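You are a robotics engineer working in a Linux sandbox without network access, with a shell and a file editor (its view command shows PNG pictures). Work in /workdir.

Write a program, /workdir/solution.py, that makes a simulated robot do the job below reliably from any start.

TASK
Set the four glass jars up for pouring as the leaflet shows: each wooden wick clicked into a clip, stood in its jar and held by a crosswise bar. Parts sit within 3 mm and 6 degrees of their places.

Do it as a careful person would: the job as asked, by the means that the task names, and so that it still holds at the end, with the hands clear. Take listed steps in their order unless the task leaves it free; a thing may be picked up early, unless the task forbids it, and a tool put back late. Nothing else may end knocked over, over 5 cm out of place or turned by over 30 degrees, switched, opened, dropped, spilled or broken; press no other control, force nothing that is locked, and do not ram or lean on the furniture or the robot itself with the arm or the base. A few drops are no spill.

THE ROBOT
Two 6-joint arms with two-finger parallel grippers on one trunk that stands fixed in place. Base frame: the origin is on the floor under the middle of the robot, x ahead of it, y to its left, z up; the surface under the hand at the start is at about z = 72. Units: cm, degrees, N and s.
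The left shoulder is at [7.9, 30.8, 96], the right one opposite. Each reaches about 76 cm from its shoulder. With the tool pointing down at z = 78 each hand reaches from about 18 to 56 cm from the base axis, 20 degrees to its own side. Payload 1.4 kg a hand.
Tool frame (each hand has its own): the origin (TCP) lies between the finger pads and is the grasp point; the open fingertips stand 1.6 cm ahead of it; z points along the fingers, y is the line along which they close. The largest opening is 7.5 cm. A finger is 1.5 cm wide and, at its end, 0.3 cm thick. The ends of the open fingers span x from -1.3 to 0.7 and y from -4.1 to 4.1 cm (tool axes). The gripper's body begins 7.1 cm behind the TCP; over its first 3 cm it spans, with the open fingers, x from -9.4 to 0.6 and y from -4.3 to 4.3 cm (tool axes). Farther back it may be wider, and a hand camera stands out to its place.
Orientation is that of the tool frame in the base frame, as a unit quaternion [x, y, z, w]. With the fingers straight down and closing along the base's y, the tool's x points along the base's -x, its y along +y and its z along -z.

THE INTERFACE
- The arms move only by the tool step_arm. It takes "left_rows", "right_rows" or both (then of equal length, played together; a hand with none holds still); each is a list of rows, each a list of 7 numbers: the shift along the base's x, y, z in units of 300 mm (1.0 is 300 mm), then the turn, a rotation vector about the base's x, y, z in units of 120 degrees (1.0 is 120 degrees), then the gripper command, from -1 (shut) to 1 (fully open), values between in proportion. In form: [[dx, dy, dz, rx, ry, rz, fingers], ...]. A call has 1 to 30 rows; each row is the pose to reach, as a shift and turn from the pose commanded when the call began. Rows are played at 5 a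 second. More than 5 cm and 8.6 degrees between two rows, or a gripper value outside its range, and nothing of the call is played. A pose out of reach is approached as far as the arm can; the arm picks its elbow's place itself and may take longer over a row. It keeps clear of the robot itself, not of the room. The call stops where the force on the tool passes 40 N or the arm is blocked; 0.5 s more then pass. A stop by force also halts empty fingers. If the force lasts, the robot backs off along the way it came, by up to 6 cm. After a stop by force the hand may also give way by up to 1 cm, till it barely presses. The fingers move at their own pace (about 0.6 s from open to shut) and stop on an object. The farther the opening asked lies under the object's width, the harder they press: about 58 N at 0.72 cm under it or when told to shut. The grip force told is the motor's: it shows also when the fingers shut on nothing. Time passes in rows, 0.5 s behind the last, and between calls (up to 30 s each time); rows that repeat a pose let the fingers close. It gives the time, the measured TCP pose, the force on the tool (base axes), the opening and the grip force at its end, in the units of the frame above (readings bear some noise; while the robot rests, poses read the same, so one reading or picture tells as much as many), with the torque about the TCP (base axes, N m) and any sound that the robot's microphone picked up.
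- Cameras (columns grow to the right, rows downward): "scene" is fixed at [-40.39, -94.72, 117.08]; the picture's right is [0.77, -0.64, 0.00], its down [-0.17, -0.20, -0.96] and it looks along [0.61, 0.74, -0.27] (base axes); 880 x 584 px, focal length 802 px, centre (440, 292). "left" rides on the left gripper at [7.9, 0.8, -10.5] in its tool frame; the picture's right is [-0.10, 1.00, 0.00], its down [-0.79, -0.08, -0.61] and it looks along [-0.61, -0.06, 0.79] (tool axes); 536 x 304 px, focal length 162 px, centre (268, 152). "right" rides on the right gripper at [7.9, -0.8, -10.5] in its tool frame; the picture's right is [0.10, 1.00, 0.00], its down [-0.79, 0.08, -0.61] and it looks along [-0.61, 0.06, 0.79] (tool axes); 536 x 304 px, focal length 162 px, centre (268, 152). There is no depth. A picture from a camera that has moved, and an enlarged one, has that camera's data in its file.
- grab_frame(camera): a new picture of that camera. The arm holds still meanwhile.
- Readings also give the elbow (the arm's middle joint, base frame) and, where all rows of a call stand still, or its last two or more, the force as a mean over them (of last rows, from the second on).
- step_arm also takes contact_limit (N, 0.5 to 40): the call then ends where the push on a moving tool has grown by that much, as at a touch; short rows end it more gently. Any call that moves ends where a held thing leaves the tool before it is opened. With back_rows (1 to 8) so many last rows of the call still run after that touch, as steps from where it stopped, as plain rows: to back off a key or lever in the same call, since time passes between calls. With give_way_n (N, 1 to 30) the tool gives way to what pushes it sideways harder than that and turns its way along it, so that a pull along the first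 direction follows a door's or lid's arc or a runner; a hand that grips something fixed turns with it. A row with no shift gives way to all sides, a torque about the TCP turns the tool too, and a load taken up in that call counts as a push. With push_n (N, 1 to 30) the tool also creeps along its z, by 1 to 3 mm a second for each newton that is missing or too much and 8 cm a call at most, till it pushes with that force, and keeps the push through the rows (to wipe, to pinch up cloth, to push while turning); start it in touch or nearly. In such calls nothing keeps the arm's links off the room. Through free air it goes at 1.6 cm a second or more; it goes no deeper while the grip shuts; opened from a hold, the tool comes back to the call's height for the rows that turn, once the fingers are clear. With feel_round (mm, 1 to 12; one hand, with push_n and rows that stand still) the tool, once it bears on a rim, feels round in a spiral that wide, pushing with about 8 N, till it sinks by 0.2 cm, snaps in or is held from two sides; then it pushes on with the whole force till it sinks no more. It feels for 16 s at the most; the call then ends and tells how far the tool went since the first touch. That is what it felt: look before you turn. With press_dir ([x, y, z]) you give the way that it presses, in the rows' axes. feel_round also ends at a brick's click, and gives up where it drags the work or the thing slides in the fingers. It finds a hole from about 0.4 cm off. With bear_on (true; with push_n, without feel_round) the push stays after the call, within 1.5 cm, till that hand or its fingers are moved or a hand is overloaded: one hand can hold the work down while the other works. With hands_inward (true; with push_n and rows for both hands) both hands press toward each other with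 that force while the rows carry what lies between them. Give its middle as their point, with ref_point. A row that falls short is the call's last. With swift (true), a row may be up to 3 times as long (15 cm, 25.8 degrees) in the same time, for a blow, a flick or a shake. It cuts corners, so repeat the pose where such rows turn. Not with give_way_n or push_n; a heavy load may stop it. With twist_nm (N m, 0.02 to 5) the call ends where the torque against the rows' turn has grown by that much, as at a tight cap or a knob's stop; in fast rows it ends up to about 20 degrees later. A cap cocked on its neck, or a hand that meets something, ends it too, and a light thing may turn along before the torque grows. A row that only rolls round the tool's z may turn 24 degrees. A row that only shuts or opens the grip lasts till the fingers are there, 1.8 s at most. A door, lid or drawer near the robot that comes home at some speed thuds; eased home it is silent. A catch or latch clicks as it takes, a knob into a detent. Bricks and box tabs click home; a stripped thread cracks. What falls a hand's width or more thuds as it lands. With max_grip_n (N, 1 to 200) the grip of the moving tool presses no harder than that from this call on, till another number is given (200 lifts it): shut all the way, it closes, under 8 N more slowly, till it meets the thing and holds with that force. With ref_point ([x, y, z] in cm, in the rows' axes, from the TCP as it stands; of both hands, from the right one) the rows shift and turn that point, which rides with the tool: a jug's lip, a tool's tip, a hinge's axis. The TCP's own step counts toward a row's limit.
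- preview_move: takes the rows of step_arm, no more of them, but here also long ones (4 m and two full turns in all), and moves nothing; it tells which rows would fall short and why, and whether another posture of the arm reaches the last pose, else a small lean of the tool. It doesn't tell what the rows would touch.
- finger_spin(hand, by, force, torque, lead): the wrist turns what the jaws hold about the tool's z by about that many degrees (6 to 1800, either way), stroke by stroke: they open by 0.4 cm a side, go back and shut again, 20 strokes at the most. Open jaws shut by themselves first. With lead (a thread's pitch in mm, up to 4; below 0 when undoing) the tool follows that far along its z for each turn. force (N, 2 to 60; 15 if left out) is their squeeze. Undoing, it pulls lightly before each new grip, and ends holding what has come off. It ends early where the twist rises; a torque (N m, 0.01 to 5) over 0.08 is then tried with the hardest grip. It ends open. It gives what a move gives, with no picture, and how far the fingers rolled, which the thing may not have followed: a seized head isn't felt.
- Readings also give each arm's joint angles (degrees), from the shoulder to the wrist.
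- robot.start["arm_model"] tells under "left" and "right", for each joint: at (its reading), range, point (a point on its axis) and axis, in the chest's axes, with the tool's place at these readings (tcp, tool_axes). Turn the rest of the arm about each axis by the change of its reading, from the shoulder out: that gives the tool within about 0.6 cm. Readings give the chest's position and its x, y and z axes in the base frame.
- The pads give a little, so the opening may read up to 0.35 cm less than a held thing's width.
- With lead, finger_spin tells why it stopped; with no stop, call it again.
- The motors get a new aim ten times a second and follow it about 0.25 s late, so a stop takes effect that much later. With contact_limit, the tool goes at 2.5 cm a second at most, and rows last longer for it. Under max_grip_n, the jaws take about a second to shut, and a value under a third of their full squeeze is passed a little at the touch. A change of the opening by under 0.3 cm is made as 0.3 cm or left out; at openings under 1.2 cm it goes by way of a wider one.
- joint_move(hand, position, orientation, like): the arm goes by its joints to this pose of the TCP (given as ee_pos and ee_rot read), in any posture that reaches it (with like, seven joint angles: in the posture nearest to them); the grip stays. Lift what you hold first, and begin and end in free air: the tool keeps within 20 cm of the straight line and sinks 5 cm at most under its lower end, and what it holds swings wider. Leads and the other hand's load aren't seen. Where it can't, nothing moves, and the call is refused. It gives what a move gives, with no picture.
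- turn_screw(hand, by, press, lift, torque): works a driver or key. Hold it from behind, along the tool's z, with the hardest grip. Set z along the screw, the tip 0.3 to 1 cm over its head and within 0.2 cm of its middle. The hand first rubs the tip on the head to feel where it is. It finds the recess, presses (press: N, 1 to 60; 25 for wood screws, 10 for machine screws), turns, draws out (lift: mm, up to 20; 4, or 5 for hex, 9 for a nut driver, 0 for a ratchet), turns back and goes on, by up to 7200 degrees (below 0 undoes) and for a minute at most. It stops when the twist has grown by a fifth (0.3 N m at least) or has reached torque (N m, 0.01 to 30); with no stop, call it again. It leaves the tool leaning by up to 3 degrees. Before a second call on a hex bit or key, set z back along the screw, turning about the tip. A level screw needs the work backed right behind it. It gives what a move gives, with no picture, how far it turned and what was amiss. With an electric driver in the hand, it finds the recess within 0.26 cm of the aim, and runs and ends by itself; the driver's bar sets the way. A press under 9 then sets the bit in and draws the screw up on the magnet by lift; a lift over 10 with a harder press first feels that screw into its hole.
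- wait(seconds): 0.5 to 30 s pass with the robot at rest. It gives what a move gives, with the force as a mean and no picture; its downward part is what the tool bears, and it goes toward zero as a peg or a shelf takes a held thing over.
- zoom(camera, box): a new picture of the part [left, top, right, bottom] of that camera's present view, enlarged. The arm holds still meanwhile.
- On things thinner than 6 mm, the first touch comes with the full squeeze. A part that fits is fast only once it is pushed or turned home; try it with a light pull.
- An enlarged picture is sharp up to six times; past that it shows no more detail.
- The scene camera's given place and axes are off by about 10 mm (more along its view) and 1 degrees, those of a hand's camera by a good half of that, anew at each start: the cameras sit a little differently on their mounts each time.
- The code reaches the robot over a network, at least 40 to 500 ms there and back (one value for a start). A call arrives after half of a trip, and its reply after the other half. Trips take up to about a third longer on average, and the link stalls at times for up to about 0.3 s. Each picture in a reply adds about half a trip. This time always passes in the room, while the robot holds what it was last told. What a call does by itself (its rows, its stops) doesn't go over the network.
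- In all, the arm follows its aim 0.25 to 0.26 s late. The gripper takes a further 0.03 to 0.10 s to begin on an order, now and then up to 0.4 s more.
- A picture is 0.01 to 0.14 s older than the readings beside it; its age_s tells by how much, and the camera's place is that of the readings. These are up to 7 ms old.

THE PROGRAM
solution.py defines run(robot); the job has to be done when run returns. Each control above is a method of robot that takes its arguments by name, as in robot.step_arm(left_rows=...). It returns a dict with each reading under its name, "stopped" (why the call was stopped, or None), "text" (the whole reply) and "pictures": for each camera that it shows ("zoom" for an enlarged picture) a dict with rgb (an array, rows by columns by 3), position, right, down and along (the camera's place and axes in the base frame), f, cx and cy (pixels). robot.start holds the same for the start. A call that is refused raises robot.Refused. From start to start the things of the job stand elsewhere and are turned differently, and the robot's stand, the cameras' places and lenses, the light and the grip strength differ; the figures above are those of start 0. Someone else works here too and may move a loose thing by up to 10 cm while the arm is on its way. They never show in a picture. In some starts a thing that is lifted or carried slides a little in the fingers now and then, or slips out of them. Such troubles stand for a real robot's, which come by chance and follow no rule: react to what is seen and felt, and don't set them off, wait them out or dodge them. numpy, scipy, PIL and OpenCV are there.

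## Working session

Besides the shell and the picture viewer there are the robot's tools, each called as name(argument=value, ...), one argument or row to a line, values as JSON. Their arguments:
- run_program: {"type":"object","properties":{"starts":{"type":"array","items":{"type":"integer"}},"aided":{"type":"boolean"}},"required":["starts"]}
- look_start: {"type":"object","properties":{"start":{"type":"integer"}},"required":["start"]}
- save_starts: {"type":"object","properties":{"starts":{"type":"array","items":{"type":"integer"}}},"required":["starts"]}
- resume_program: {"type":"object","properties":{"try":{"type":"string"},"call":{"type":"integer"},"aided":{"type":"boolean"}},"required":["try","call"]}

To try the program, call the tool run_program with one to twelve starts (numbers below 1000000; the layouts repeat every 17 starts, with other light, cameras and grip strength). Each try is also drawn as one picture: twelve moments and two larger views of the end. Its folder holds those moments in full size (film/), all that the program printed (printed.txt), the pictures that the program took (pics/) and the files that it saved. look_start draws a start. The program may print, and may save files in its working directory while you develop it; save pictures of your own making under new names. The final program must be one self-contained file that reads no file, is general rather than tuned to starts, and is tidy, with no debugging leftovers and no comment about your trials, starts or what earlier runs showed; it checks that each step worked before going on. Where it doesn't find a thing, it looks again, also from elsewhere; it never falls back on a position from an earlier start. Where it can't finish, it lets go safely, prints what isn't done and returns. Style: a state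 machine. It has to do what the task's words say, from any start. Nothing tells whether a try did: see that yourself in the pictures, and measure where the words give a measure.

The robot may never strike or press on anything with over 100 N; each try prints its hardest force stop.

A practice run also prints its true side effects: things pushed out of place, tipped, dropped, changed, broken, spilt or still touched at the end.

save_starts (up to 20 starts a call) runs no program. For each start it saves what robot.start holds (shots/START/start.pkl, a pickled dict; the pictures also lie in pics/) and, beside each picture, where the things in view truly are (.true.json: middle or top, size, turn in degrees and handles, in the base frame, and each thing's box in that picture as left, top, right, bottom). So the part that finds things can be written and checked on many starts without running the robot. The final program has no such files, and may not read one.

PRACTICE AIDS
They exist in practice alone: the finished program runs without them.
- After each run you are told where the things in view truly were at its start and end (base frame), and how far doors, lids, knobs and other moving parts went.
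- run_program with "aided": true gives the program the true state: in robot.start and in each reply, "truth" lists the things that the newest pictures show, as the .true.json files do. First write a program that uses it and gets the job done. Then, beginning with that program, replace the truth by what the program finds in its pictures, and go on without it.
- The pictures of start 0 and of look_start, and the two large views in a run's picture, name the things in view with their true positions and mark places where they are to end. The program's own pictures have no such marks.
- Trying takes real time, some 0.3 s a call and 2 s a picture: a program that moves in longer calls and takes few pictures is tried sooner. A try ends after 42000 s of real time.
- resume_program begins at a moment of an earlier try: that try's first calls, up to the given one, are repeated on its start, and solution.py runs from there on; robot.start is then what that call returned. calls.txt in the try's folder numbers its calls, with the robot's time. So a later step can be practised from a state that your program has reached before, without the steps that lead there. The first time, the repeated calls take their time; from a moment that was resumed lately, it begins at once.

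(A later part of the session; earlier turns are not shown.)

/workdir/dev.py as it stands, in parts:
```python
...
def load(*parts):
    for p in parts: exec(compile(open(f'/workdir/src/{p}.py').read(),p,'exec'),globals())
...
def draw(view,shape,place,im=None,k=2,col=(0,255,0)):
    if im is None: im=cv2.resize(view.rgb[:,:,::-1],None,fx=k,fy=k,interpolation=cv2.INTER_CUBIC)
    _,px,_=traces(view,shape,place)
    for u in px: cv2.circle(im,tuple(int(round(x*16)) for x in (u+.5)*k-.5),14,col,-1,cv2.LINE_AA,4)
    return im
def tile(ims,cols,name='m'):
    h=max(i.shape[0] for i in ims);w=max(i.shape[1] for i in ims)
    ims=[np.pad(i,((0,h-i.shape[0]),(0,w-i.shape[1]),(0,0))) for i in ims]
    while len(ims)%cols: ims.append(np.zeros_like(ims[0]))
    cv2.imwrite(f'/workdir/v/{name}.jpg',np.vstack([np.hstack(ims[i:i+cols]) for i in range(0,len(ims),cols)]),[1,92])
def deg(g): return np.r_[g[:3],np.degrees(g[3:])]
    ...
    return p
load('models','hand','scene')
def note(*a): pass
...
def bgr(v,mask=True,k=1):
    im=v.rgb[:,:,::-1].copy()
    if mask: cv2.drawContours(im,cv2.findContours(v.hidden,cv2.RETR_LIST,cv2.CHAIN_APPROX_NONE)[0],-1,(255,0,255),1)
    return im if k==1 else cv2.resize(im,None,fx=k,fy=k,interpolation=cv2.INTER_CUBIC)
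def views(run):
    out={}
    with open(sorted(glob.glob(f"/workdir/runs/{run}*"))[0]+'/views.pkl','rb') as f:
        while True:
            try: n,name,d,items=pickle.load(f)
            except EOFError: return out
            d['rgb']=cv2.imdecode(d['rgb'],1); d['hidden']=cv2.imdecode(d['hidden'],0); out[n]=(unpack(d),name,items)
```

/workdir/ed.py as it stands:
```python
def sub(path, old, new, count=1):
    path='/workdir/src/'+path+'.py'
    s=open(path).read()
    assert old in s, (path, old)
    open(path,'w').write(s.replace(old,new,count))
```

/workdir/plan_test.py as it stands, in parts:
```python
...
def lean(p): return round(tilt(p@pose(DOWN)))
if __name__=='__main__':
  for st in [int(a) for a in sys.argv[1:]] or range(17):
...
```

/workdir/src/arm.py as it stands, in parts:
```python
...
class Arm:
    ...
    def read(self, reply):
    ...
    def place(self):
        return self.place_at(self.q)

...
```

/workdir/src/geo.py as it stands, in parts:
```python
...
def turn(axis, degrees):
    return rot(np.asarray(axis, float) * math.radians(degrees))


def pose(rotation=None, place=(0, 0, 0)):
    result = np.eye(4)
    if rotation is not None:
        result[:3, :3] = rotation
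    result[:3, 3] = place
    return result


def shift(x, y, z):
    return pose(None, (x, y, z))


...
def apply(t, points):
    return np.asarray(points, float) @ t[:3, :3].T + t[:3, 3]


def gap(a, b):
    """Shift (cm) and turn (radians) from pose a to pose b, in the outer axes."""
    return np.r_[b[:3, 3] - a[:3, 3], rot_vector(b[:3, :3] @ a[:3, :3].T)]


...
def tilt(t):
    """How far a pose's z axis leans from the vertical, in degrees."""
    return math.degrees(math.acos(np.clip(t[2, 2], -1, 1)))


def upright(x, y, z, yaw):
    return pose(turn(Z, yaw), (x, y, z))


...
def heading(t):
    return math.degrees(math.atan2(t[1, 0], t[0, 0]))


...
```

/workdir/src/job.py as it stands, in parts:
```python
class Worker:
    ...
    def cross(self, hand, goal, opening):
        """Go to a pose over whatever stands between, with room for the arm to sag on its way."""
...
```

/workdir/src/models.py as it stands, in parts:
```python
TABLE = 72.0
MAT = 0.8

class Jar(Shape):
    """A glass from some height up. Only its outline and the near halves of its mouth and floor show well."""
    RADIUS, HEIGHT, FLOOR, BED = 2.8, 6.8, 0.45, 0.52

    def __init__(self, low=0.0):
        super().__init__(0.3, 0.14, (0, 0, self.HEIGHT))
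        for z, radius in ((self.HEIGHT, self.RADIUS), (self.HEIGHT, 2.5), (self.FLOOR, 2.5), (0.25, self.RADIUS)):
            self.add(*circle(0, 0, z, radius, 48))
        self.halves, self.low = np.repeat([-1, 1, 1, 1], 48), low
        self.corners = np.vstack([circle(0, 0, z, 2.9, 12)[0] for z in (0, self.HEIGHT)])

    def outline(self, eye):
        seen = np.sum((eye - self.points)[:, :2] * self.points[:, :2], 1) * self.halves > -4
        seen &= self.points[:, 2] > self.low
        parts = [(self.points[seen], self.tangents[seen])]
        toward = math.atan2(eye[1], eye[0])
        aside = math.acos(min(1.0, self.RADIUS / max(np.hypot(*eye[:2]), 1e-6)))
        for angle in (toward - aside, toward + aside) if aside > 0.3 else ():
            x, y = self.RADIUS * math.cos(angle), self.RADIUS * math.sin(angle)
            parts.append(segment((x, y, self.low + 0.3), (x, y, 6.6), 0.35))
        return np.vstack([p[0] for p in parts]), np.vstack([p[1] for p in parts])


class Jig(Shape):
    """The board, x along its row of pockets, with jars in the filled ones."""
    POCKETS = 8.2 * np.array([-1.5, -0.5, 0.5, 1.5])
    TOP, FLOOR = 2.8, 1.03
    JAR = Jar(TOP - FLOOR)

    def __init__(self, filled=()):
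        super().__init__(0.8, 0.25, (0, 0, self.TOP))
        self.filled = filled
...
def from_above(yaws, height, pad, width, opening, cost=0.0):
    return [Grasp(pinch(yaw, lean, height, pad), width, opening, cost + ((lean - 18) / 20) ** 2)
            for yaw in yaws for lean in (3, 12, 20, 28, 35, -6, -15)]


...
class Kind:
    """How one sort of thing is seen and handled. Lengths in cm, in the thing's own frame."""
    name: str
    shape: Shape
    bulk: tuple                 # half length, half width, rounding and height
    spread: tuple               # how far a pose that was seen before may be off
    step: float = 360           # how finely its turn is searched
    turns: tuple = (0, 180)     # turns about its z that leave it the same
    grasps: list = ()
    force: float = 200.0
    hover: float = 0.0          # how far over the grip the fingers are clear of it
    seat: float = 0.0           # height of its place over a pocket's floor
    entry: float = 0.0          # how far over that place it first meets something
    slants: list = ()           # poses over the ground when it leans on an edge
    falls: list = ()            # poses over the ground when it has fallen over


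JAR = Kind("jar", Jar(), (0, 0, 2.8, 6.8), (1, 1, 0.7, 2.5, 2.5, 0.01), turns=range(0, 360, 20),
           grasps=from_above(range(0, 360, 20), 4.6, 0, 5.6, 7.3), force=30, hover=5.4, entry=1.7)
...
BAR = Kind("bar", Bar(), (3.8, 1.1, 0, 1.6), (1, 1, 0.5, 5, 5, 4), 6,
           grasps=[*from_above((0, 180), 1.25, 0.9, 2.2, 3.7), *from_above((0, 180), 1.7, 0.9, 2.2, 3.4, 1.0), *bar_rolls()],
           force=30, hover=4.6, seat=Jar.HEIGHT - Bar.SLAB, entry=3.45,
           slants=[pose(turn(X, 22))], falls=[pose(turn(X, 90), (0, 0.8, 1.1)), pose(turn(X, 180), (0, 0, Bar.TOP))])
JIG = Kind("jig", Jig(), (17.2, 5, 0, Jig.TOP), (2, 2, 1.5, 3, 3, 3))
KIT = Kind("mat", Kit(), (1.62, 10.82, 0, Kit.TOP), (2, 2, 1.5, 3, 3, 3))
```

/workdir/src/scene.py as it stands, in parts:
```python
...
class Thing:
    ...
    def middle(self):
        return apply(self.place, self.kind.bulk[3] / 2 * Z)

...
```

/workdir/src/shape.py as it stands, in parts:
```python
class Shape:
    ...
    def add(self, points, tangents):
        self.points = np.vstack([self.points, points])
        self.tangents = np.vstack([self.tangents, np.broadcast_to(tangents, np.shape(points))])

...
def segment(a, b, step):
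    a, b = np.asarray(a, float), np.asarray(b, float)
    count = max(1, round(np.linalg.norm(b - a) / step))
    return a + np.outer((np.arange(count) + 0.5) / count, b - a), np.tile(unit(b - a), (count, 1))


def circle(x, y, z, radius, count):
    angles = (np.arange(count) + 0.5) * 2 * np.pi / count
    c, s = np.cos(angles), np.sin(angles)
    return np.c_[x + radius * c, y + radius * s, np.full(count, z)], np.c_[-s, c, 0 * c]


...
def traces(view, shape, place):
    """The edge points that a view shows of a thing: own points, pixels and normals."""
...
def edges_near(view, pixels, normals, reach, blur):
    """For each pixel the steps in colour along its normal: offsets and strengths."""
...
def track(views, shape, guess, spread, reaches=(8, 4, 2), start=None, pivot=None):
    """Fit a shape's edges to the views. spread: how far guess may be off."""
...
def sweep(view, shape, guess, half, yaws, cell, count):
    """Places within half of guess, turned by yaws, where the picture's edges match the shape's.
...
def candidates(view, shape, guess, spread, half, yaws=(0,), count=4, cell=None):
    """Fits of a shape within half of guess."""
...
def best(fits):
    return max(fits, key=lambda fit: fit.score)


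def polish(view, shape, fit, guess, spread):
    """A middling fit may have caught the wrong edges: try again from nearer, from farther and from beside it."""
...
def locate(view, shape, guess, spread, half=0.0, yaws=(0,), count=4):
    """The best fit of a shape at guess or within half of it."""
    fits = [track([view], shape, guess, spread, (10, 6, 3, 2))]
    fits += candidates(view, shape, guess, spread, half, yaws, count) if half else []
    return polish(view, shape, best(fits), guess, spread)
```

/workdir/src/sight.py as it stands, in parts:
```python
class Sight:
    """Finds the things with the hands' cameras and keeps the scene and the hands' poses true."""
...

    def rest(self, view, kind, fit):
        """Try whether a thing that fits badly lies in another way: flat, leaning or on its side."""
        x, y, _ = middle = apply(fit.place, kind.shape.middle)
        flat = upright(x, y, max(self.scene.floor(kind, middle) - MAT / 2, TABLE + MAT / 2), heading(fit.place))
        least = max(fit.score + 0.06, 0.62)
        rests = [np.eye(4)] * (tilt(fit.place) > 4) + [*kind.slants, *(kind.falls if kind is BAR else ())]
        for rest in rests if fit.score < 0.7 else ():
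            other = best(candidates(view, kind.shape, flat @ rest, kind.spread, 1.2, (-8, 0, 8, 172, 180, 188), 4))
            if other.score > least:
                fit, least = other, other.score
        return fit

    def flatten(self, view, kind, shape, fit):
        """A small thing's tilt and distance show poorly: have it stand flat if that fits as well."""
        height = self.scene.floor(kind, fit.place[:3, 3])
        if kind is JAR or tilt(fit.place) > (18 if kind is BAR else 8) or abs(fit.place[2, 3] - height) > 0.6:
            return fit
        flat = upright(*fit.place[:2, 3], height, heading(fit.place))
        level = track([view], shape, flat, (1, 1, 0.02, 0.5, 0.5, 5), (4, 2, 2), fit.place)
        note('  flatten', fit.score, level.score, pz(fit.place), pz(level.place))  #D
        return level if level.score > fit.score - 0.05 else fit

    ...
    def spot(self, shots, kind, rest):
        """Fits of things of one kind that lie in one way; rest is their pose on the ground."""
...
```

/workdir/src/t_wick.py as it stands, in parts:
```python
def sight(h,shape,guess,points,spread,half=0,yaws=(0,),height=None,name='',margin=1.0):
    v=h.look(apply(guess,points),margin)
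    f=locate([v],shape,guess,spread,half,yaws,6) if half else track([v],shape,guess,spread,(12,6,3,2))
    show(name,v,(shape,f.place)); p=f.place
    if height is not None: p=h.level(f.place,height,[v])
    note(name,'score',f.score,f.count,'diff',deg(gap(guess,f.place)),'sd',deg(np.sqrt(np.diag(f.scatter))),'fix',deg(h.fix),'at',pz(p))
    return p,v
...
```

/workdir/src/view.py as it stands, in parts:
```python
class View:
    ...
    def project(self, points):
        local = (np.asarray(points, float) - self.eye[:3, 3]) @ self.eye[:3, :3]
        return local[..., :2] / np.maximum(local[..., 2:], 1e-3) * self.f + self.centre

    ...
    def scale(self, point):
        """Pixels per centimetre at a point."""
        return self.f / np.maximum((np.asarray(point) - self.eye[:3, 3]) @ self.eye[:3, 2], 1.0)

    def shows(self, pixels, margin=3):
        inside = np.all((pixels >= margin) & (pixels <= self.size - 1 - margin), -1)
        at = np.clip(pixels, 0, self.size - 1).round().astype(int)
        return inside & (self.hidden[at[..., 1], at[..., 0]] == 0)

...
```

View /workdir/v/m.jpg

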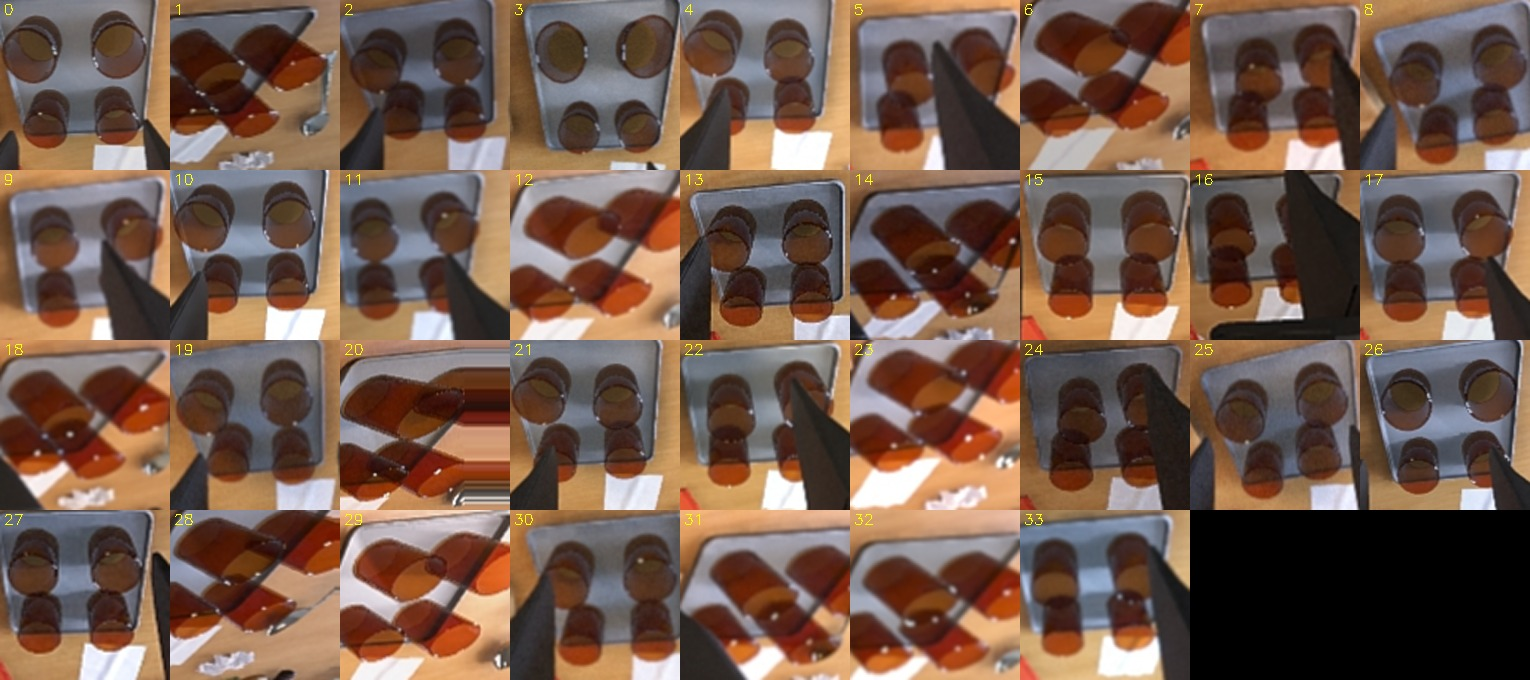

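```bash
cd /workdir && python3 - <<'E'
from ed import sub
sub('models','''        self.halves, self.low = np.repeat([-1, 1, 1, 1], 48), low
''','''        self.low = low
''')
sub('models','''        seen = np.sum((eye - self.points)[:, :2] * self.points[:, :2], 1) * self.halves > -4
''','''        over, under = eye[2] > self.HEIGHT, eye[2] < 0
        halves = np.repeat([1 - 2 * over, 1, 1 - 2 * under, 1 - 2 * under], 48)
        seen = np.sum((eye - self.points)[:, :2] * self.points[:, :2], 1) * halves > -4
''')
sub('models','''JAR = Kind("jar", Jar(), (0, 0, 2.8, 6.8), (1, 1, 0.7, 2.5, 2.5, 0.01), turns=range(0, 360, 20),
           grasps=from_above(range(0, 360, 20), 4.6, 0, 5.6, 7.3), force=30, hover=5.4, entry=1.7)''',
'''JAR = Kind("jar", Jar(), (0, 0, 2.8, 6.8), (1, 1, 0.7, 2.5, 2.5, 0.01), 15, range(0, 360, 20),
           grasps=from_above(range(0, 360, 20), 4.6, 0, 5.6, 7.3), force=30, hover=5.4, entry=1.7,
           slants=[pose(turn(turn(Z, yaw) @ X, 20), Z / 2) for yaw in (0, 60, 120)],
           falls=[pose(turn(Y, 88), (-3.4, 0, 3.0))])''')
sub('sight','''        yaws = range(0, 180 if tilt(rest) < 45 else 360, kind.step)
''','''        yaws = range(0, 360 if tilt(rest) > 45 else 1 if kind is JAR else 180, kind.step)
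''')
E
cat > jar_test.py <<'E'
from dev import *
load('sight')
import time
class Sc(Scene):
    def floor(s,k,p): return TABLE
    def pocket_at(s,p): return None
sc=Sc(); sc.jig=Thing(JIG,upright(0,-100,72,0)); sc.kit=Thing(KIT,upright(0,-200,72,0)); S=Sight(sc)
def shots(V,n,centre):
    parts = [(centre + (x, y, 0), (7, 10)) for x in (-6, 6) for y in (-9, 9)] + [(centre, (14, 20))]
    return [(V[n+i][0],m,h) for i,(m,h) in enumerate(parts)]
import re
ims=[]
for run in sys.argv[1:]:
    V=views(run)
    for l in open(glob.glob(f'runs/{run}*')[0]+'/dbg.txt'):
        m=re.match(r'\[(\d+) c\d+\] survey centre \[(.*)\]',l)
        if not m: continue
        n=int(m[1]); c=np.array([float(x) for x in m[2].split()])
        if c[1]<10 or len(ims)>11: continue
        sh=shots(V,n-4,c); im=bgr(sh[4][0],False)
        for rest,col in ((np.eye(4),(0,255,0)),(JAR.falls[0],(255,255,0))):
            t=time.time(); fits=S.spot(sh,JAR,rest)
            print(run,n,'%.1fs'%(time.time()-t),[(round(f.score,2),Thing(JAR,f.place).middle.round(1).tolist(),round(tilt(f.place)),round(math.degrees(math.atan2(f.place[1,2],f.place[0,2])))) for f in fits])
            for f in fits: draw(sh[4][0],JAR.shape,f.place,im,1,col)
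        ims.append(im)
tile(ims,3)
E
timeout 500 python3 jar_test.py 024_start43 024_start38
```

```text
Traceback (most recent call last):
  File "/workdir/jar_test.py", line 7, in <module>
    sc=Sc(); sc.jig=Thing(JIG,upright(0,-100,72,0)); sc.kit=Thing(KIT,upright(0,-200,72,0)); S=Sight(sc)
                                                                                               ^^^^^
NameError: name 'Sight' is not defined
```

```bash
cd /workdir && sed -i "s/^load('models','hand','scene')/load('models','hand','scene','sight')/" dev.py && sed -i "/^load('sight')/d" jar_test.py && timeout 500 python3 jar_test.py 024_start43 024_start38
```

```text
024_start43 17 0.6s [(np.float64(0.78), [35.7, 54.1, 75.6], 1, -156), (np.float64(0.77), [45.2, 45.1, 75.6], 1, 179), (np.float64(0.77), [45.0, 54.4, 75.6], 1, -170), (np.float64(0.76), [36.0, 44.8, 75.5], 1, 173)]
024_start43 17 4.3s []
024_start43 37 0.5s [(np.float64(0.8), [35.7, 54.1, 75.7], 1, -148), (np.float64(0.78), [44.9, 54.4, 75.7], 1, -162), (np.float64(0.74), [35.9, 44.9, 75.7], 1, -180)]
024_start43 37 3.5s []
024_start43 55 0.6s [(np.float64(0.81), [35.6, 54.2, 75.8], 1, -106), (np.float64(0.78), [44.9, 54.4, 75.8], 1, -139)]
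024_start43 55 3.6s []
024_start43 74 0.5s [(np.float64(0.76), [44.8, 54.5, 76.0], 1, -76)]
024_start43 74 3.3s []
024_start43 86 0.6s []
024_start43 86 4.6s [(np.float64(0.58), [42.9, 43.5, 75.7], 87, -91), (np.float64(0.57), [42.9, 43.5, 75.7], 87, -91)]
024_start43 93 1.9s [(np.float64(0.58), [39.3, 13.4, 76.4], 1, 154), (np.float64(0.58), [39.3, 13.4, 76.4], 1, 154)]
024_start43 93 3.8s []
024_start43 100 0.9s []
024_start43 100 4.1s []
024_start43 107 0.7s []
024_start43 107 3.8s [(np.float64(0.6), [42.9, 43.6, 75.6], 87, -90), (np.float64(0.6), [42.9, 43.6, 75.6], 87, -90), (np.float64(0.6), [42.9, 43.6, 75.6], 87, -90)]
024_start43 115 2.4s [(np.float64(0.63), [40.2, 21.6, 76.2], 1, 24), (np.float64(0.63), [40.2, 21.6, 76.2], 1, 24), (np.float64(0.63), [40.2, 21.6, 76.2], 1, 24), (np.float64(0.62), [39.2, 13.4, 76.3], 2, -29), (np.float64(0.62), [39.2, 13.4, 76.3], 2, -29), (np.float64(0.62), [39.2, 13.4, 76.3], 2, -29)]
024_start43 115 3.4s []
024_start43 122 0.5s []
024_start43 122 4.6s [(np.float64(0.58), [43.7, 43.4, 74.3], 95, 89)]
024_start43 130 0.6s []
024_start43 130 4.3s []
024_start43 138 2.5s [(np.float64(0.61), [40.2, 21.5, 76.2], 1, 3), (np.float64(0.61), [40.2, 21.5, 76.2], 1, 3), (np.float64(0.61), [40.2, 21.5, 76.1], 1, 3), (np.float64(0.6), [39.3, 13.3, 76.3], 1, -43), (np.float64(0.59), [39.3, 13.3, 76.3], 1, -42), (np.float64(0.58), [39.3, 13.3, 76.3], 1, -43)]
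024_start43 138 3.0s []
```

```bash
cd /workdir && cat > jar2.py <<'E'
from dev import *
def votes_im(v,shape,place,size=400):
    pts,px,n=traces(v,shape,place); off,st=edges_near(v,px,n,2,0.8); vote=np.max(st/(st+.03)*np.exp(-.5*(off/.9)**2),1)
    c=apply(place,3.4*Z); u=v.project(c); r=int(5.6*float(v.scale(c)))
    im=cv2.getRectSubPix(bgr(v,False),(2*r+1,2*r+1),tuple(map(float,u))); k=size/(2*r+1); im=cv2.resize(im,(size,size),interpolation=cv2.INTER_CUBIC)
    im=(255*(im/255.)**0.7).astype(np.uint8)
    for p,w in zip(px,vote): cv2.circle(im,tuple(int(round(x*16)) for x in (p-u+r+.5)*k-.5),18,(0,255,0) if w>.6 else (255,255,0) if w>.3 else (255,0,255),-1,cv2.LINE_AA,4)
    return im
if __name__=='__main__':
    ims=[]
    true=pose(turn(Z,-90)@turn(Y,83),(43.8,42.8,75.6))@shift(0,0,-3.4)
    items=[v for v,_,_ in views('026_start43').values()]+[views('024_start43')[k][0] for k in (82,84,86)]
    for v in items:
        out=[]
        for flip in (np.eye(4),pose(turn(Y,180),(0,0,6.8))):
            f=locate(v,JAR.shape,true@flip,JAR.spread,2.0,(-8,0,8)); out.append(f)
        f=out[0]; im=votes_im(v,JAR.shape,f.place,320); cv2.putText(im,'%.2f / %.2f'%(out[0].score,out[1].score),(3,14),0,.5,(0,255,255)); ims.append(im)
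        print([(round(f.score,2),Thing(JAR,f.place).middle.round(1).tolist(),round(tilt(f.place))) for f in out])
    tile(ims,5)
E
python3 jar2.py
```

```text
[(np.float64(0.61), [44.6, 43.5, 76.1], 84), (np.float64(0.46), [45.2, 43.7, 75.3], 97)]
[(np.float64(0.59), [44.3, 43.5, 76.5], 83), (np.float64(0.44), [45.6, 42.8, 75.8], 98)]
[(np.float64(0.83), [44.7, 43.4, 75.7], 81), (np.float64(0.61), [44.7, 43.2, 75.7], 99)]
[(np.float64(0.8), [44.1, 43.2, 75.4], 81), (np.float64(0.65), [44.1, 43.0, 75.4], 99)]
[(np.float64(0.85), [44.8, 43.1, 75.3], 81), (np.float64(0.61), [44.8, 42.9, 75.2], 98)]
[(np.float64(0.66), [43.8, 42.6, 75.0], 81), (np.float64(0.51), [43.8, 42.7, 74.9], 97)]
[(np.float64(0.55), [44.6, 43.4, 75.7], 82), (np.float64(0.57), [44.5, 43.4, 75.9], 95)]
[(np.float64(0.59), [42.9, 43.5, 75.6], 82), (np.float64(0.55), [43.2, 43.8, 73.9], 97)]
[(np.float64(0.6), [42.8, 43.5, 75.7], 82), (np.float64(0.55), [42.8, 43.3, 75.7], 100)]
[(np.float64(0.63), [42.8, 43.5, 75.7], 84), (np.float64(0.55), [42.9, 43.1, 75.3], 96)]
```

View /workdir/v/m.jpg

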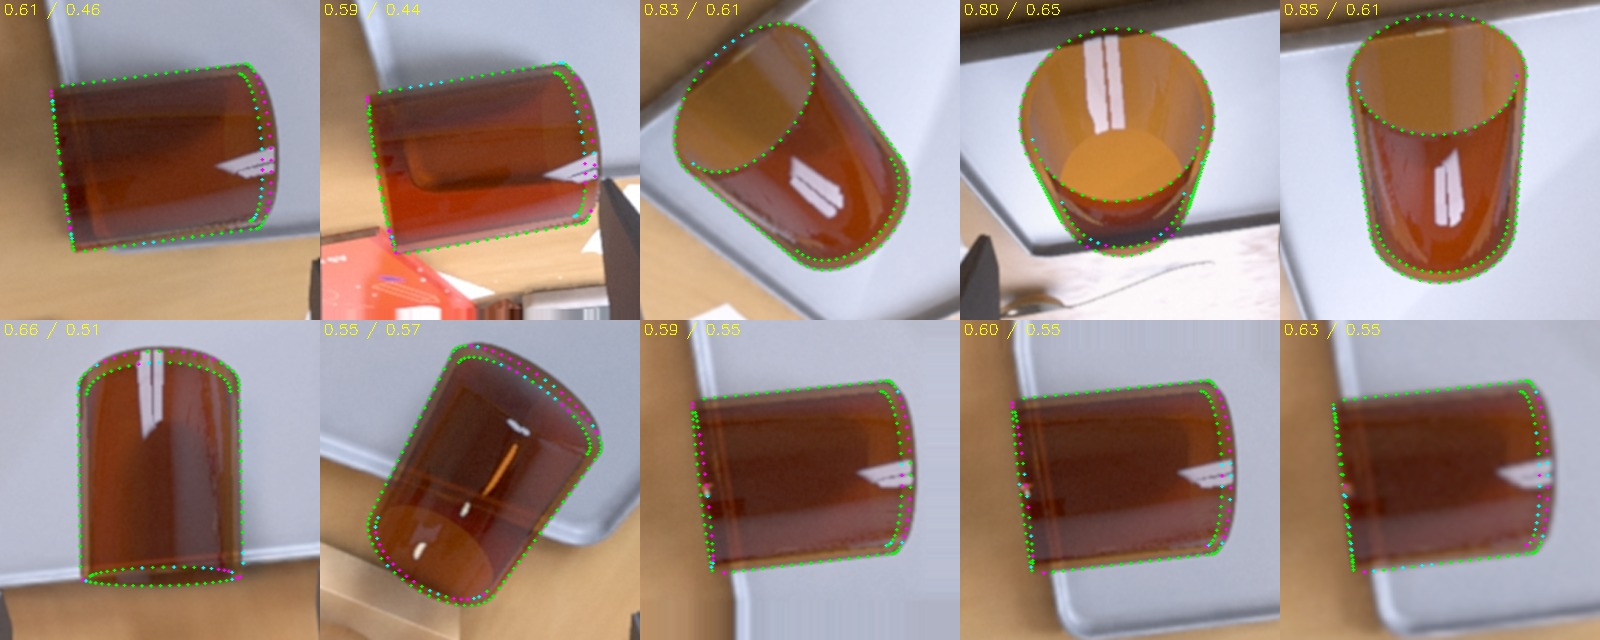

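```bash
cd /workdir && python3 - <<'E'
old=open('src/models.py').read()
a=old.index('class Jar(Shape)'); b=old.index('class Jig(Shape)')
new='''class Jar(Shape):
    """A glass from some height up. Only its outline, its mouth and the near half of its floor show well."""
    RADIUS, HEIGHT, FLOOR, BED, HEEL = 2.8, 6.8, 0.45, 0.52, 0.4

    def __init__(self, low=0.0):
        super().__init__(0.3, 0.14, (0, 0, self.HEIGHT))
        for z, radius in ((self.HEIGHT, self.RADIUS), (self.HEIGHT, 2.5), (self.FLOOR, 2.5)):
            self.add(*circle(0, 0, z, radius, 48))
        self.add(*circle(0, 0, self.HEEL, self.RADIUS - self.HEEL, 48))
        self.low = low
        self.corners = np.vstack([circle(0, 0, z, 2.9, 12)[0] for z in (0, self.HEIGHT)])

    def outline(self, eye):
        over, under = np.sign(eye[2] - self.HEIGHT), np.sign(-eye[2])
        points, outward = self.points.copy(), np.cross(self.tangents, Z)
        facing = np.sum((eye - points) * outward, 1)
        seen = facing * np.repeat([-over, over > 0, -under, -under], 48) > -1.5
        heel = outward[-48:] * abs(eye[2]) - np.outer(np.abs(facing[-48:]), Z)
        points[-48:] += self.HEEL * heel / np.linalg.norm(heel, axis=1, keepdims=True)
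        seen &= points[:, 2] >= self.low
        parts = [(points[seen], self.tangents[seen])]
        toward = math.atan2(eye[1], eye[0])
        aside = math.acos(min(1.0, self.RADIUS / max(np.hypot(*eye[:2]), 1e-6)))
        for angle in (toward - aside, toward + aside) if aside > 0.3 else ():
            x, y = self.RADIUS * math.cos(angle), self.RADIUS * math.sin(angle)
            parts.append(segment((x, y, self.low + 0.3), (x, y, 6.6), 0.35))
        return np.vstack([p[0] for p in parts]), np.vstack([p[1] for p in parts])


'''
open('src/models.py','w').write(old[:a]+new+old[b:])
E
python3 jar2.py; cat > jar3.py <<'E'
from dev import *
import dev
# upright jars: score and shift vs. old model
its=[]
for run in ('024_start36','024_start42','023_start1'):
    for n,(v,name,it) in views(run).items():
        if name=='find jar' and it[0][1][2,3]<72.8: its.append((v,it[0][1]))
for h in (0.2,0.3,0.4,0.5,0.6):
    Jar.HEEL=h; J=Jar(); F=[track([v],J,p,JAR.spread,(4,2,2)) for v,p in its]
    print(h,len(F),np.mean([f.score for f in F]).round(3),np.mean([deg(gap(p,f.place)) for f,(v,p) in zip(F,its)],0))
E
python3 jar3.py
```

```text
[(np.float64(0.67), [44.5, 43.5, 76.3], 83), (np.float64(0.47), [44.7, 43.5, 76.1], 95)]
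[(np.float64(0.65), [44.2, 43.5, 76.6], 83), (np.float64(0.46), [45.2, 43.2, 75.9], 97)]
[(np.float64(0.82), [44.7, 43.4, 75.7], 82), (np.float64(0.54), [44.7, 42.9, 75.7], 96)]
[(np.float64(0.8), [44.1, 43.2, 75.4], 81), (np.float64(0.62), [44.1, 42.9, 75.4], 99)]
[(np.float64(0.85), [44.8, 43.1, 75.3], 81), (np.float64(0.55), [44.8, 43.0, 75.1], 98)]
[(np.float64(0.72), [43.8, 42.6, 75.0], 81), (np.float64(0.49), [43.8, 42.5, 74.9], 98)]
[(np.float64(0.69), [44.6, 43.5, 75.7], 83), (np.float64(0.57), [44.5, 43.4, 75.8], 95)]
[(np.float64(0.68), [42.8, 43.5, 75.7], 82), (np.float64(0.51), [42.8, 43.5, 75.7], 97)]
[(np.float64(0.7), [42.8, 43.5, 75.7], 82), (np.float64(0.48), [42.8, 43.5, 75.8], 98)]
[(np.float64(0.71), [42.8, 43.5, 75.7], 84), (np.float64(0.55), [42.9, 43.5, 75.5], 97)]
0.2 34 0.75 [ 0.02  0.   -0.    0.03 -0.12  0.  ]
0.3 34 0.785 [ 0.    0.    0.    0.01 -0.02  0.  ]
0.4 34 0.77 [-0.02 -0.    0.01 -0.02  0.13 -0.  ]
0.5 34 0.709 [-0.04 -0.    0.01 -0.01  0.26 -0.  ]
0.6 34 0.69 [-0.04  0.    0.01  0.01  0.24 -0.  ]
```

View /workdir/v/m.jpg

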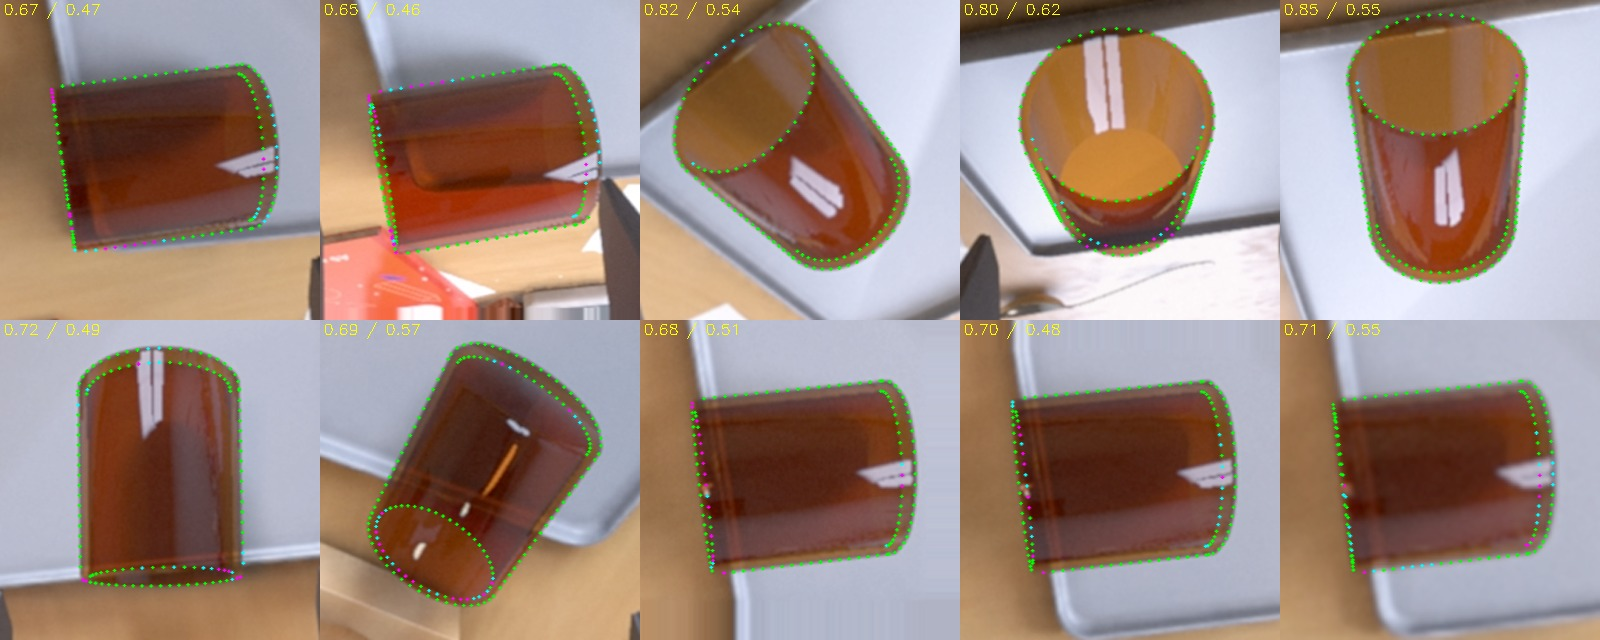

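```bash
cd /workdir && python3 - <<'E'
from ed import sub
sub('models','0.45, 0.52, 0.4','0.45, 0.52, 0.33')
sub('models','falls=[pose(turn(Y, 88), (-3.4, 0, 3.0))]','falls=[pose(turn(X, 88), (0, 3.4, 3.0))]')
old=open('src/sight.py').read()
a=old.index('    def rest(self'); b=old.index('    def flatten(self')
new='''    def rest(self, view, kind, fit):
        """Try whether a thing that fits badly lies in another way: flat, leaning or on its side."""
        thing, least = Thing(kind, fit.place), max(fit.score + 0.06, 0.6)
        flat = upright(0, 0, max(self.scene.floor(kind, thing.middle) - MAT / 2, TABLE + MAT / 2), heading(fit.place))
        rests = [] if thing.fallen and kind is not BAR else [np.eye(4)] * (tilt(fit.place) > 4) + kind.slants
        rests += kind.falls if thing.fallen or kind is BAR else []
        for rest in rests if fit.score < 0.7 else ():
            for yaw in (0, 180):
                guess = Thing(kind, flat @ pose(turn(Z, yaw)) @ rest)
                place = shift(*(thing.middle - guess.middle)[:2], 0) @ guess.place
                other = best(candidates(view, kind.shape, place, kind.spread, 1.1 + kind.bulk[3] / 10, (-8, 0, 8), 2))
                if other.score > least:
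                    fit, least = other, other.score
        return fit

'''
open('src/sight.py','w').write(old[:a]+new+old[b:])
sub('models','''    slants: list = ()           # poses over the ground when it leans on an edge
    falls: list = ()            # poses over the ground when it has fallen over''','''    slants: list = field(default_factory=list)  # poses over the ground when it leans on an edge
    falls: list = field(default_factory=list)   # poses over the ground when it has fallen over''')
E
sed -i 's/round(f.score,2)/round(float(f.score),2)/' jar_test.py jar2.py; timeout 280 python3 jar_test.py 024_start43 | cut -c1-200 & timeout 280 python3 jar_test.py 024_start38 | cut -c1-200; wait
```

```text
024_start43 17 0.5s [(0.79, [35.7, 54.1, 75.6], 1, -157), (0.77, [45.2, 45.1, 75.6], 1, 178), (0.77, [45.0, 54.4, 75.6], 1, -170), (0.75, [36.0, 44.8, 75.6], 1, 171)]
024_start43 17 3.6s []
024_start43 37 0.4s [(0.81, [35.7, 54.1, 75.7], 1, -147), (0.78, [44.9, 54.4, 75.7], 1, -161), (0.74, [35.9, 44.9, 75.7], 1, 180)]
024_start43 37 3.3s []
024_start43 55 0.5s [(0.81, [35.6, 54.2, 75.8], 0, -100), (0.78, [44.9, 54.4, 75.8], 1, -138)]
024_start43 55 3.6s []
024_start43 74 0.5s [(0.76, [44.8, 54.5, 76.0], 1, -75)]
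024_start43 74 3.3s []
024_start43 86 0.6s []
024_start43 86 3.8s [(0.63, [42.8, 43.4, 76.0], 85, -92), (0.63, [42.8, 43.4, 76.0], 85, -92), (0.63, [42.8, 43.4, 76.0], 85, -92), (0.63, [42.8, 43.4, 76.0], 85, -92), (0.63, [42.8, 43.4, 76.0], 85, 
024_start43 93 1.9s [(0.59, [39.3, 13.4, 76.4], 1, 156), (0.58, [39.3, 13.4, 76.4], 1, 157)]
024_start43 93 3.9s []
024_start43 100 0.9s []
024_start43 100 4.3s [(0.6, [42.8, 43.5, 75.7], 83, -92)]
024_start43 107 0.7s []
024_start43 107 3.5s [(0.57, [42.9, 43.6, 75.7], 87, -91), (0.57, [42.9, 43.6, 75.7], 87, -91)]
024_start43 115 2.8s [(0.63, [40.2, 21.6, 76.2], 1, 25), (0.63, [40.2, 21.6, 76.2], 1, 25), (0.63, [40.2, 21.6, 76.2], 1, 25), (0.62, [39.2, 13.4, 76.3], 2, -30), (0.62, [39.2, 13.4, 76.3], 2, -29), (
024_start43 115 2.9s []
024_start43 122 0.5s []
024_start43 122 4.0s []
024_start43 130 0.7s []
024_start43 130 4.2s [(0.61, [42.8, 43.5, 75.9], 84, -92), (0.61, [42.8, 43.5, 75.8], 84, -92), (0.61, [42.8, 43.5, 75.8], 84, -92)]
024_start43 138 2.8s [(0.61, [40.2, 21.5, 76.2], 2, 3), (0.61, [40.2, 21.5, 76.2], 1, 3), (0.61, [40.2, 21.5, 76.2], 1, 3), (0.61, [39.3, 13.3, 76.3], 1, -41), (0.59, [39.3, 13.3, 76.3], 1, -39), (0.5
024_start43 138 3.3s [(0.6, [43.0, 44.1, 75.2], 87, -91), (0.6, [43.0, 44.1, 75.2], 87, -91)]
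024_start38 17 1.1s [(0.86, [43.0, 33.9, 75.7], 0, 173), (0.84, [52.3, 33.4, 75.8], 1, 167), (0.83, [44.7, 42.3, 75.7], 1, -176), (0.81, [52.8, 42.6, 75.7], 1, -176)]
024_start38 17 4.3s []
024_start38 38 0.6s [(0.85, [44.7, 42.3, 75.7], 1, 178), (0.85, [43.0, 33.9, 75.7], 0, 175), (0.81, [52.8, 42.6, 75.8], 1, 178)]
024_start38 38 4.1s []
024_start38 52 1.4s []
024_start38 52 4.1s []
024_start38 71 1.3s [(0.85, [52.8, 42.6, 75.8], 1, -173), (0.79, [38.2, 27.0, 75.9], 18, -99)]
024_start38 71 4.8s []
024_start38 93 1.2s [(0.79, [38.3, 27.0, 76.0], 19, -94)]
024_start38 93 3.4s []
024_start38 100 1.1s [(0.79, [38.3, 27.0, 76.0], 19, -93)]
024_start38 100 3.7s []
024_start38 114 1.0s []
024_start38 114 3.6s []
024_start38 121 0.9s [(0.79, [38.3, 27.0, 75.9], 19, -94)]
024_start38 121 3.8s []
024_start38 136 0.9s [(0.8, [38.2, 27.0, 76.1], 19, -93)]
024_start38 136 4.1s []
024_start38 145 1.8s [(0.83, [38.3, 27.0, 75.9], 18, -94), (0.61, [45.7, 2.7, 75.2], 2, 78), (0.59, [47.1, 11.5, 75.2], 2, 132), (0.58, [47.0, 11.5, 75.3], 2, 133)]
024_start38 145 4.3s []
024_start38 153 3.4s [(0.85, [38.3, 27.1, 76.0], 18, -93), (0.59, [46.2, 12.5, 76.3], 0, -173), (0.59, [46.2, 12.5, 76.3], 0, -176), (0.58, [44.7, 4.3, 76.4], 0, -116), (0.58, [44.7, 4.3, 76.4], 0, -1
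024_start38 153 4.6s []
024_start38 160 1.3s [(0.8, [38.3, 27.0, 76.0], 19, -94)]
024_start38 160 3.4s []
```

```bash
cd /workdir && cat > jar4.py <<'E'
from dev import *
import re
class Sc(Scene):
    def floor(s,k,p): return TABLE
    def pocket_at(s,p): return None
sc=Sc(); sc.jig=Thing(JIG,upright(0,-100,72,0)); sc.kit=Thing(KIT,upright(0,-200,72,0)); S=Sight(sc)
def shots(V,n,centre):
    parts = [(centre + (x, y, 0), (7, 10)) for x in (-6, 6) for y in (-9, 9)] + [(centre, (14, 20))]
    return [(V[n+i][0],m,h) for i,(m,h) in enumerate(parts)]
run=sys.argv[1]; V=views(run); kind=JAR; shape=JAR.shape
for l in open(glob.glob(f'runs/{run}*')[0]+'/dbg.txt'):
    m=re.match(r'\[(\d+) c\d+\] survey centre \[(.*)\]',l)
    if not m: continue
    n=int(m[1]); c=np.array([float(x) for x in m[2].split()])
    if c[1]<10 or n>140: continue
    sh=shots(V,n-4,c); rough=[]; vs=[s[0] for s in sh]
    for view,middle,half in sh:
        guess = upright(*middle[:2], TABLE + MAT / 2, 0) @ JAR.falls[0]
        cell = 1.2 * max(shape.cell, 1.2 / float(view.scale(apply(guess, shape.middle))))
        rough += sweep(view, shape, guess, half, range(0,360,15), cell, 8)
    out=[]
    for start in sorted(rough, key=lambda fit: -fit.score)[:24]:
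        corners=apply(start.place, shape.corners)
        view = max(vs, key=lambda v: v.shows(v.project(corners)).mean() + v.f / 1e4)
        fit = track([view], shape, start.place, kind.spread, (7, 4, 2)); fit = polish(view, shape, fit, start.place, kind.spread)
        f2=fit
        for i in range(2): f2=track([view], shape, f2.place, kind.spread, (5,3,2))
        t=Thing(JAR,f2.place); true=np.linalg.norm(t.middle[:2]-(43,43.4))<1.5 and '43' in run and n>80
        out.append((round(float(f2.score),2),round(float(fit.score),2),('T' if f2.place[1,2]<0 else 'flip') if true else '-',round(tilt(f2.place)),round(float(view.shows(view.project(corners)).mean()),1)))
    print(n,c,sorted(out)[::-1][:3],'false',max([o[0] for o in out if o[2]=='-']+[0]),'flip',max([o[0] for o in out if o[2]=='flip']+[0]))
E
timeout 280 python3 jar4.py 024_start43 > v/a.txt & timeout 280 python3 jar4.py 024_start38 >v/b.txt; wait; cat v/a.txt v/b.txt
```

```text
17 [40.64 47.41 72.  ] [(0.44, 0.44, '-', 90, 1.0), (0.38, 0.36, '-', 86, 1.0), (0.37, 0.37, '-', 86, 1.0)] false 0.44 flip 0
37 [40.64 47.41 72.  ] [(0.36, 0.37, '-', 90, 1.0), (0.36, 0.35, '-', 87, 1.0), (0.35, 0.37, '-', 90, 1.0)] false 0.36 flip 0
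55 [40.64 47.41 72.  ] [(0.38, 0.34, '-', 91, 1.0), (0.37, 0.36, '-', 91, 1.0), (0.36, 0.37, '-', 87, 1.0)] false 0.38 flip 0
74 [40.64 47.41 72.  ] [(0.34, 0.34, '-', 87, 1.0), (0.34, 0.34, '-', 87, 1.0), (0.34, 0.33, '-', 87, 1.0)] false 0.34 flip 0
86 [42.54 42.86 72.  ] [(0.63, 0.63, 'T', 84, 1.0), (0.63, 0.63, 'T', 84, 1.0), (0.63, 0.63, 'T', 84, 1.0)] false 0.36 flip 0.46
93 [36.08 15.49 72.  ] [(0.5, 0.49, 'flip', 88, 0.8), (0.38, 0.36, 'flip', 89, 0.8), (0.37, 0.37, '-', 85, 1.0)] false 0.37 flip 0.5
100 [42.14 50.   72.  ] [(0.61, 0.6, 'T', 83, 1.0), (0.51, 0.51, 'flip', 89, 1.0), (0.51, 0.51, 'flip', 89, 1.0)] false 0.27 flip 0.51
107 [36.88 46.04 72.  ] [(0.58, 0.57, 'T', 86, 1.0), (0.58, 0.57, 'T', 86, 1.0), (0.45, 0.44, 'flip', 90, 1.0)] false 0.38 flip 0.45
115 [39.49 16.09 72.  ] [(0.47, 0.44, '-', 90, 0.7), (0.41, 0.41, '-', 89, 1.0), (0.41, 0.39, '-', 89, 0.7)] false 0.47 flip 0
122 [38.64 50.87 72.  ] [(0.56, 0.55, 'T', 85, 1.0), (0.52, 0.52, 'T', 87, 1.0), (0.49, 0.5, 'flip', 90, 1.0)] false 0.39 flip 0.49
130 [39.95 43.47 72.  ] [(0.68, 0.61, 'T', 82, 1.0), (0.67, 0.61, 'T', 82, 1.0), (0.67, 0.61, 'T', 82, 1.0)] false 0.35 flip 0.45
138 [38.8  20.03 72.  ] [(0.51, 0.52, 'flip', 88, 0.8), (0.51, 0.46, 'flip', 88, 0.8), (0.51, 0.46, 'flip', 87, 0.8)] false 0.33 flip 0.51
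17 [46.73 38.28 72.  ] [(0.47, 0.46, '-', 89, 1.0), (0.47, 0.44, '-', 86, 1.0), (0.46, 0.45, '-', 87, 1.0)] false 0.47 flip 0
38 [46.73 38.28 72.  ] [(0.44, 0.44, '-', 87, 1.0), (0.44, 0.44, '-', 87, 1.0), (0.44, 0.37, '-', 87, 1.0)] false 0.44 flip 0
52 [43.25 16.54 72.  ] [(0.54, 0.54, '-', 86, 1.0), (0.53, 0.52, '-', 86, 1.0), (0.5, 0.48, '-', 84, 0.8)] false 0.54 flip 0
71 [46.73 38.28 72.  ] [(0.48, 0.47, '-', 87, 0.8), (0.46, 0.45, '-', 86, 1.0), (0.46, 0.44, '-', 87, 1.0)] false 0.48 flip 0
93 [46.73 38.28 72.  ] [(0.44, 0.44, '-', 88, 1.0), (0.44, 0.44, '-', 87, 0.9), (0.43, 0.42, '-', 88, 0.9)] false 0.44 flip 0
100 [45.97 38.93 72.  ] [(0.46, 0.46, '-', 89, 1.0), (0.46, 0.44, '-', 89, 1.0), (0.43, 0.43, '-', 89, 1.0)] false 0.46 flip 0
114 [48.23 40.88 72.  ] [(0.52, 0.44, '-', 94, 1.0), (0.51, 0.48, '-', 86, 0.9), (0.39, 0.39, '-', 90, 1.0)] false 0.52 flip 0
121 [42.97 36.92 72.  ] [(0.44, 0.44, '-', 88, 1.0), (0.44, 0.43, '-', 89, 1.0), (0.42, 0.42, '-', 88, 1.0)] false 0.44 flip 0
136 [44.73 41.75 72.  ] [(0.53, 0.54, '-', 88, 0.8), (0.44, 0.42, '-', 88, 1.0), (0.43, 0.36, '-', 88, 1.0)] false 0.53 flip 0
```

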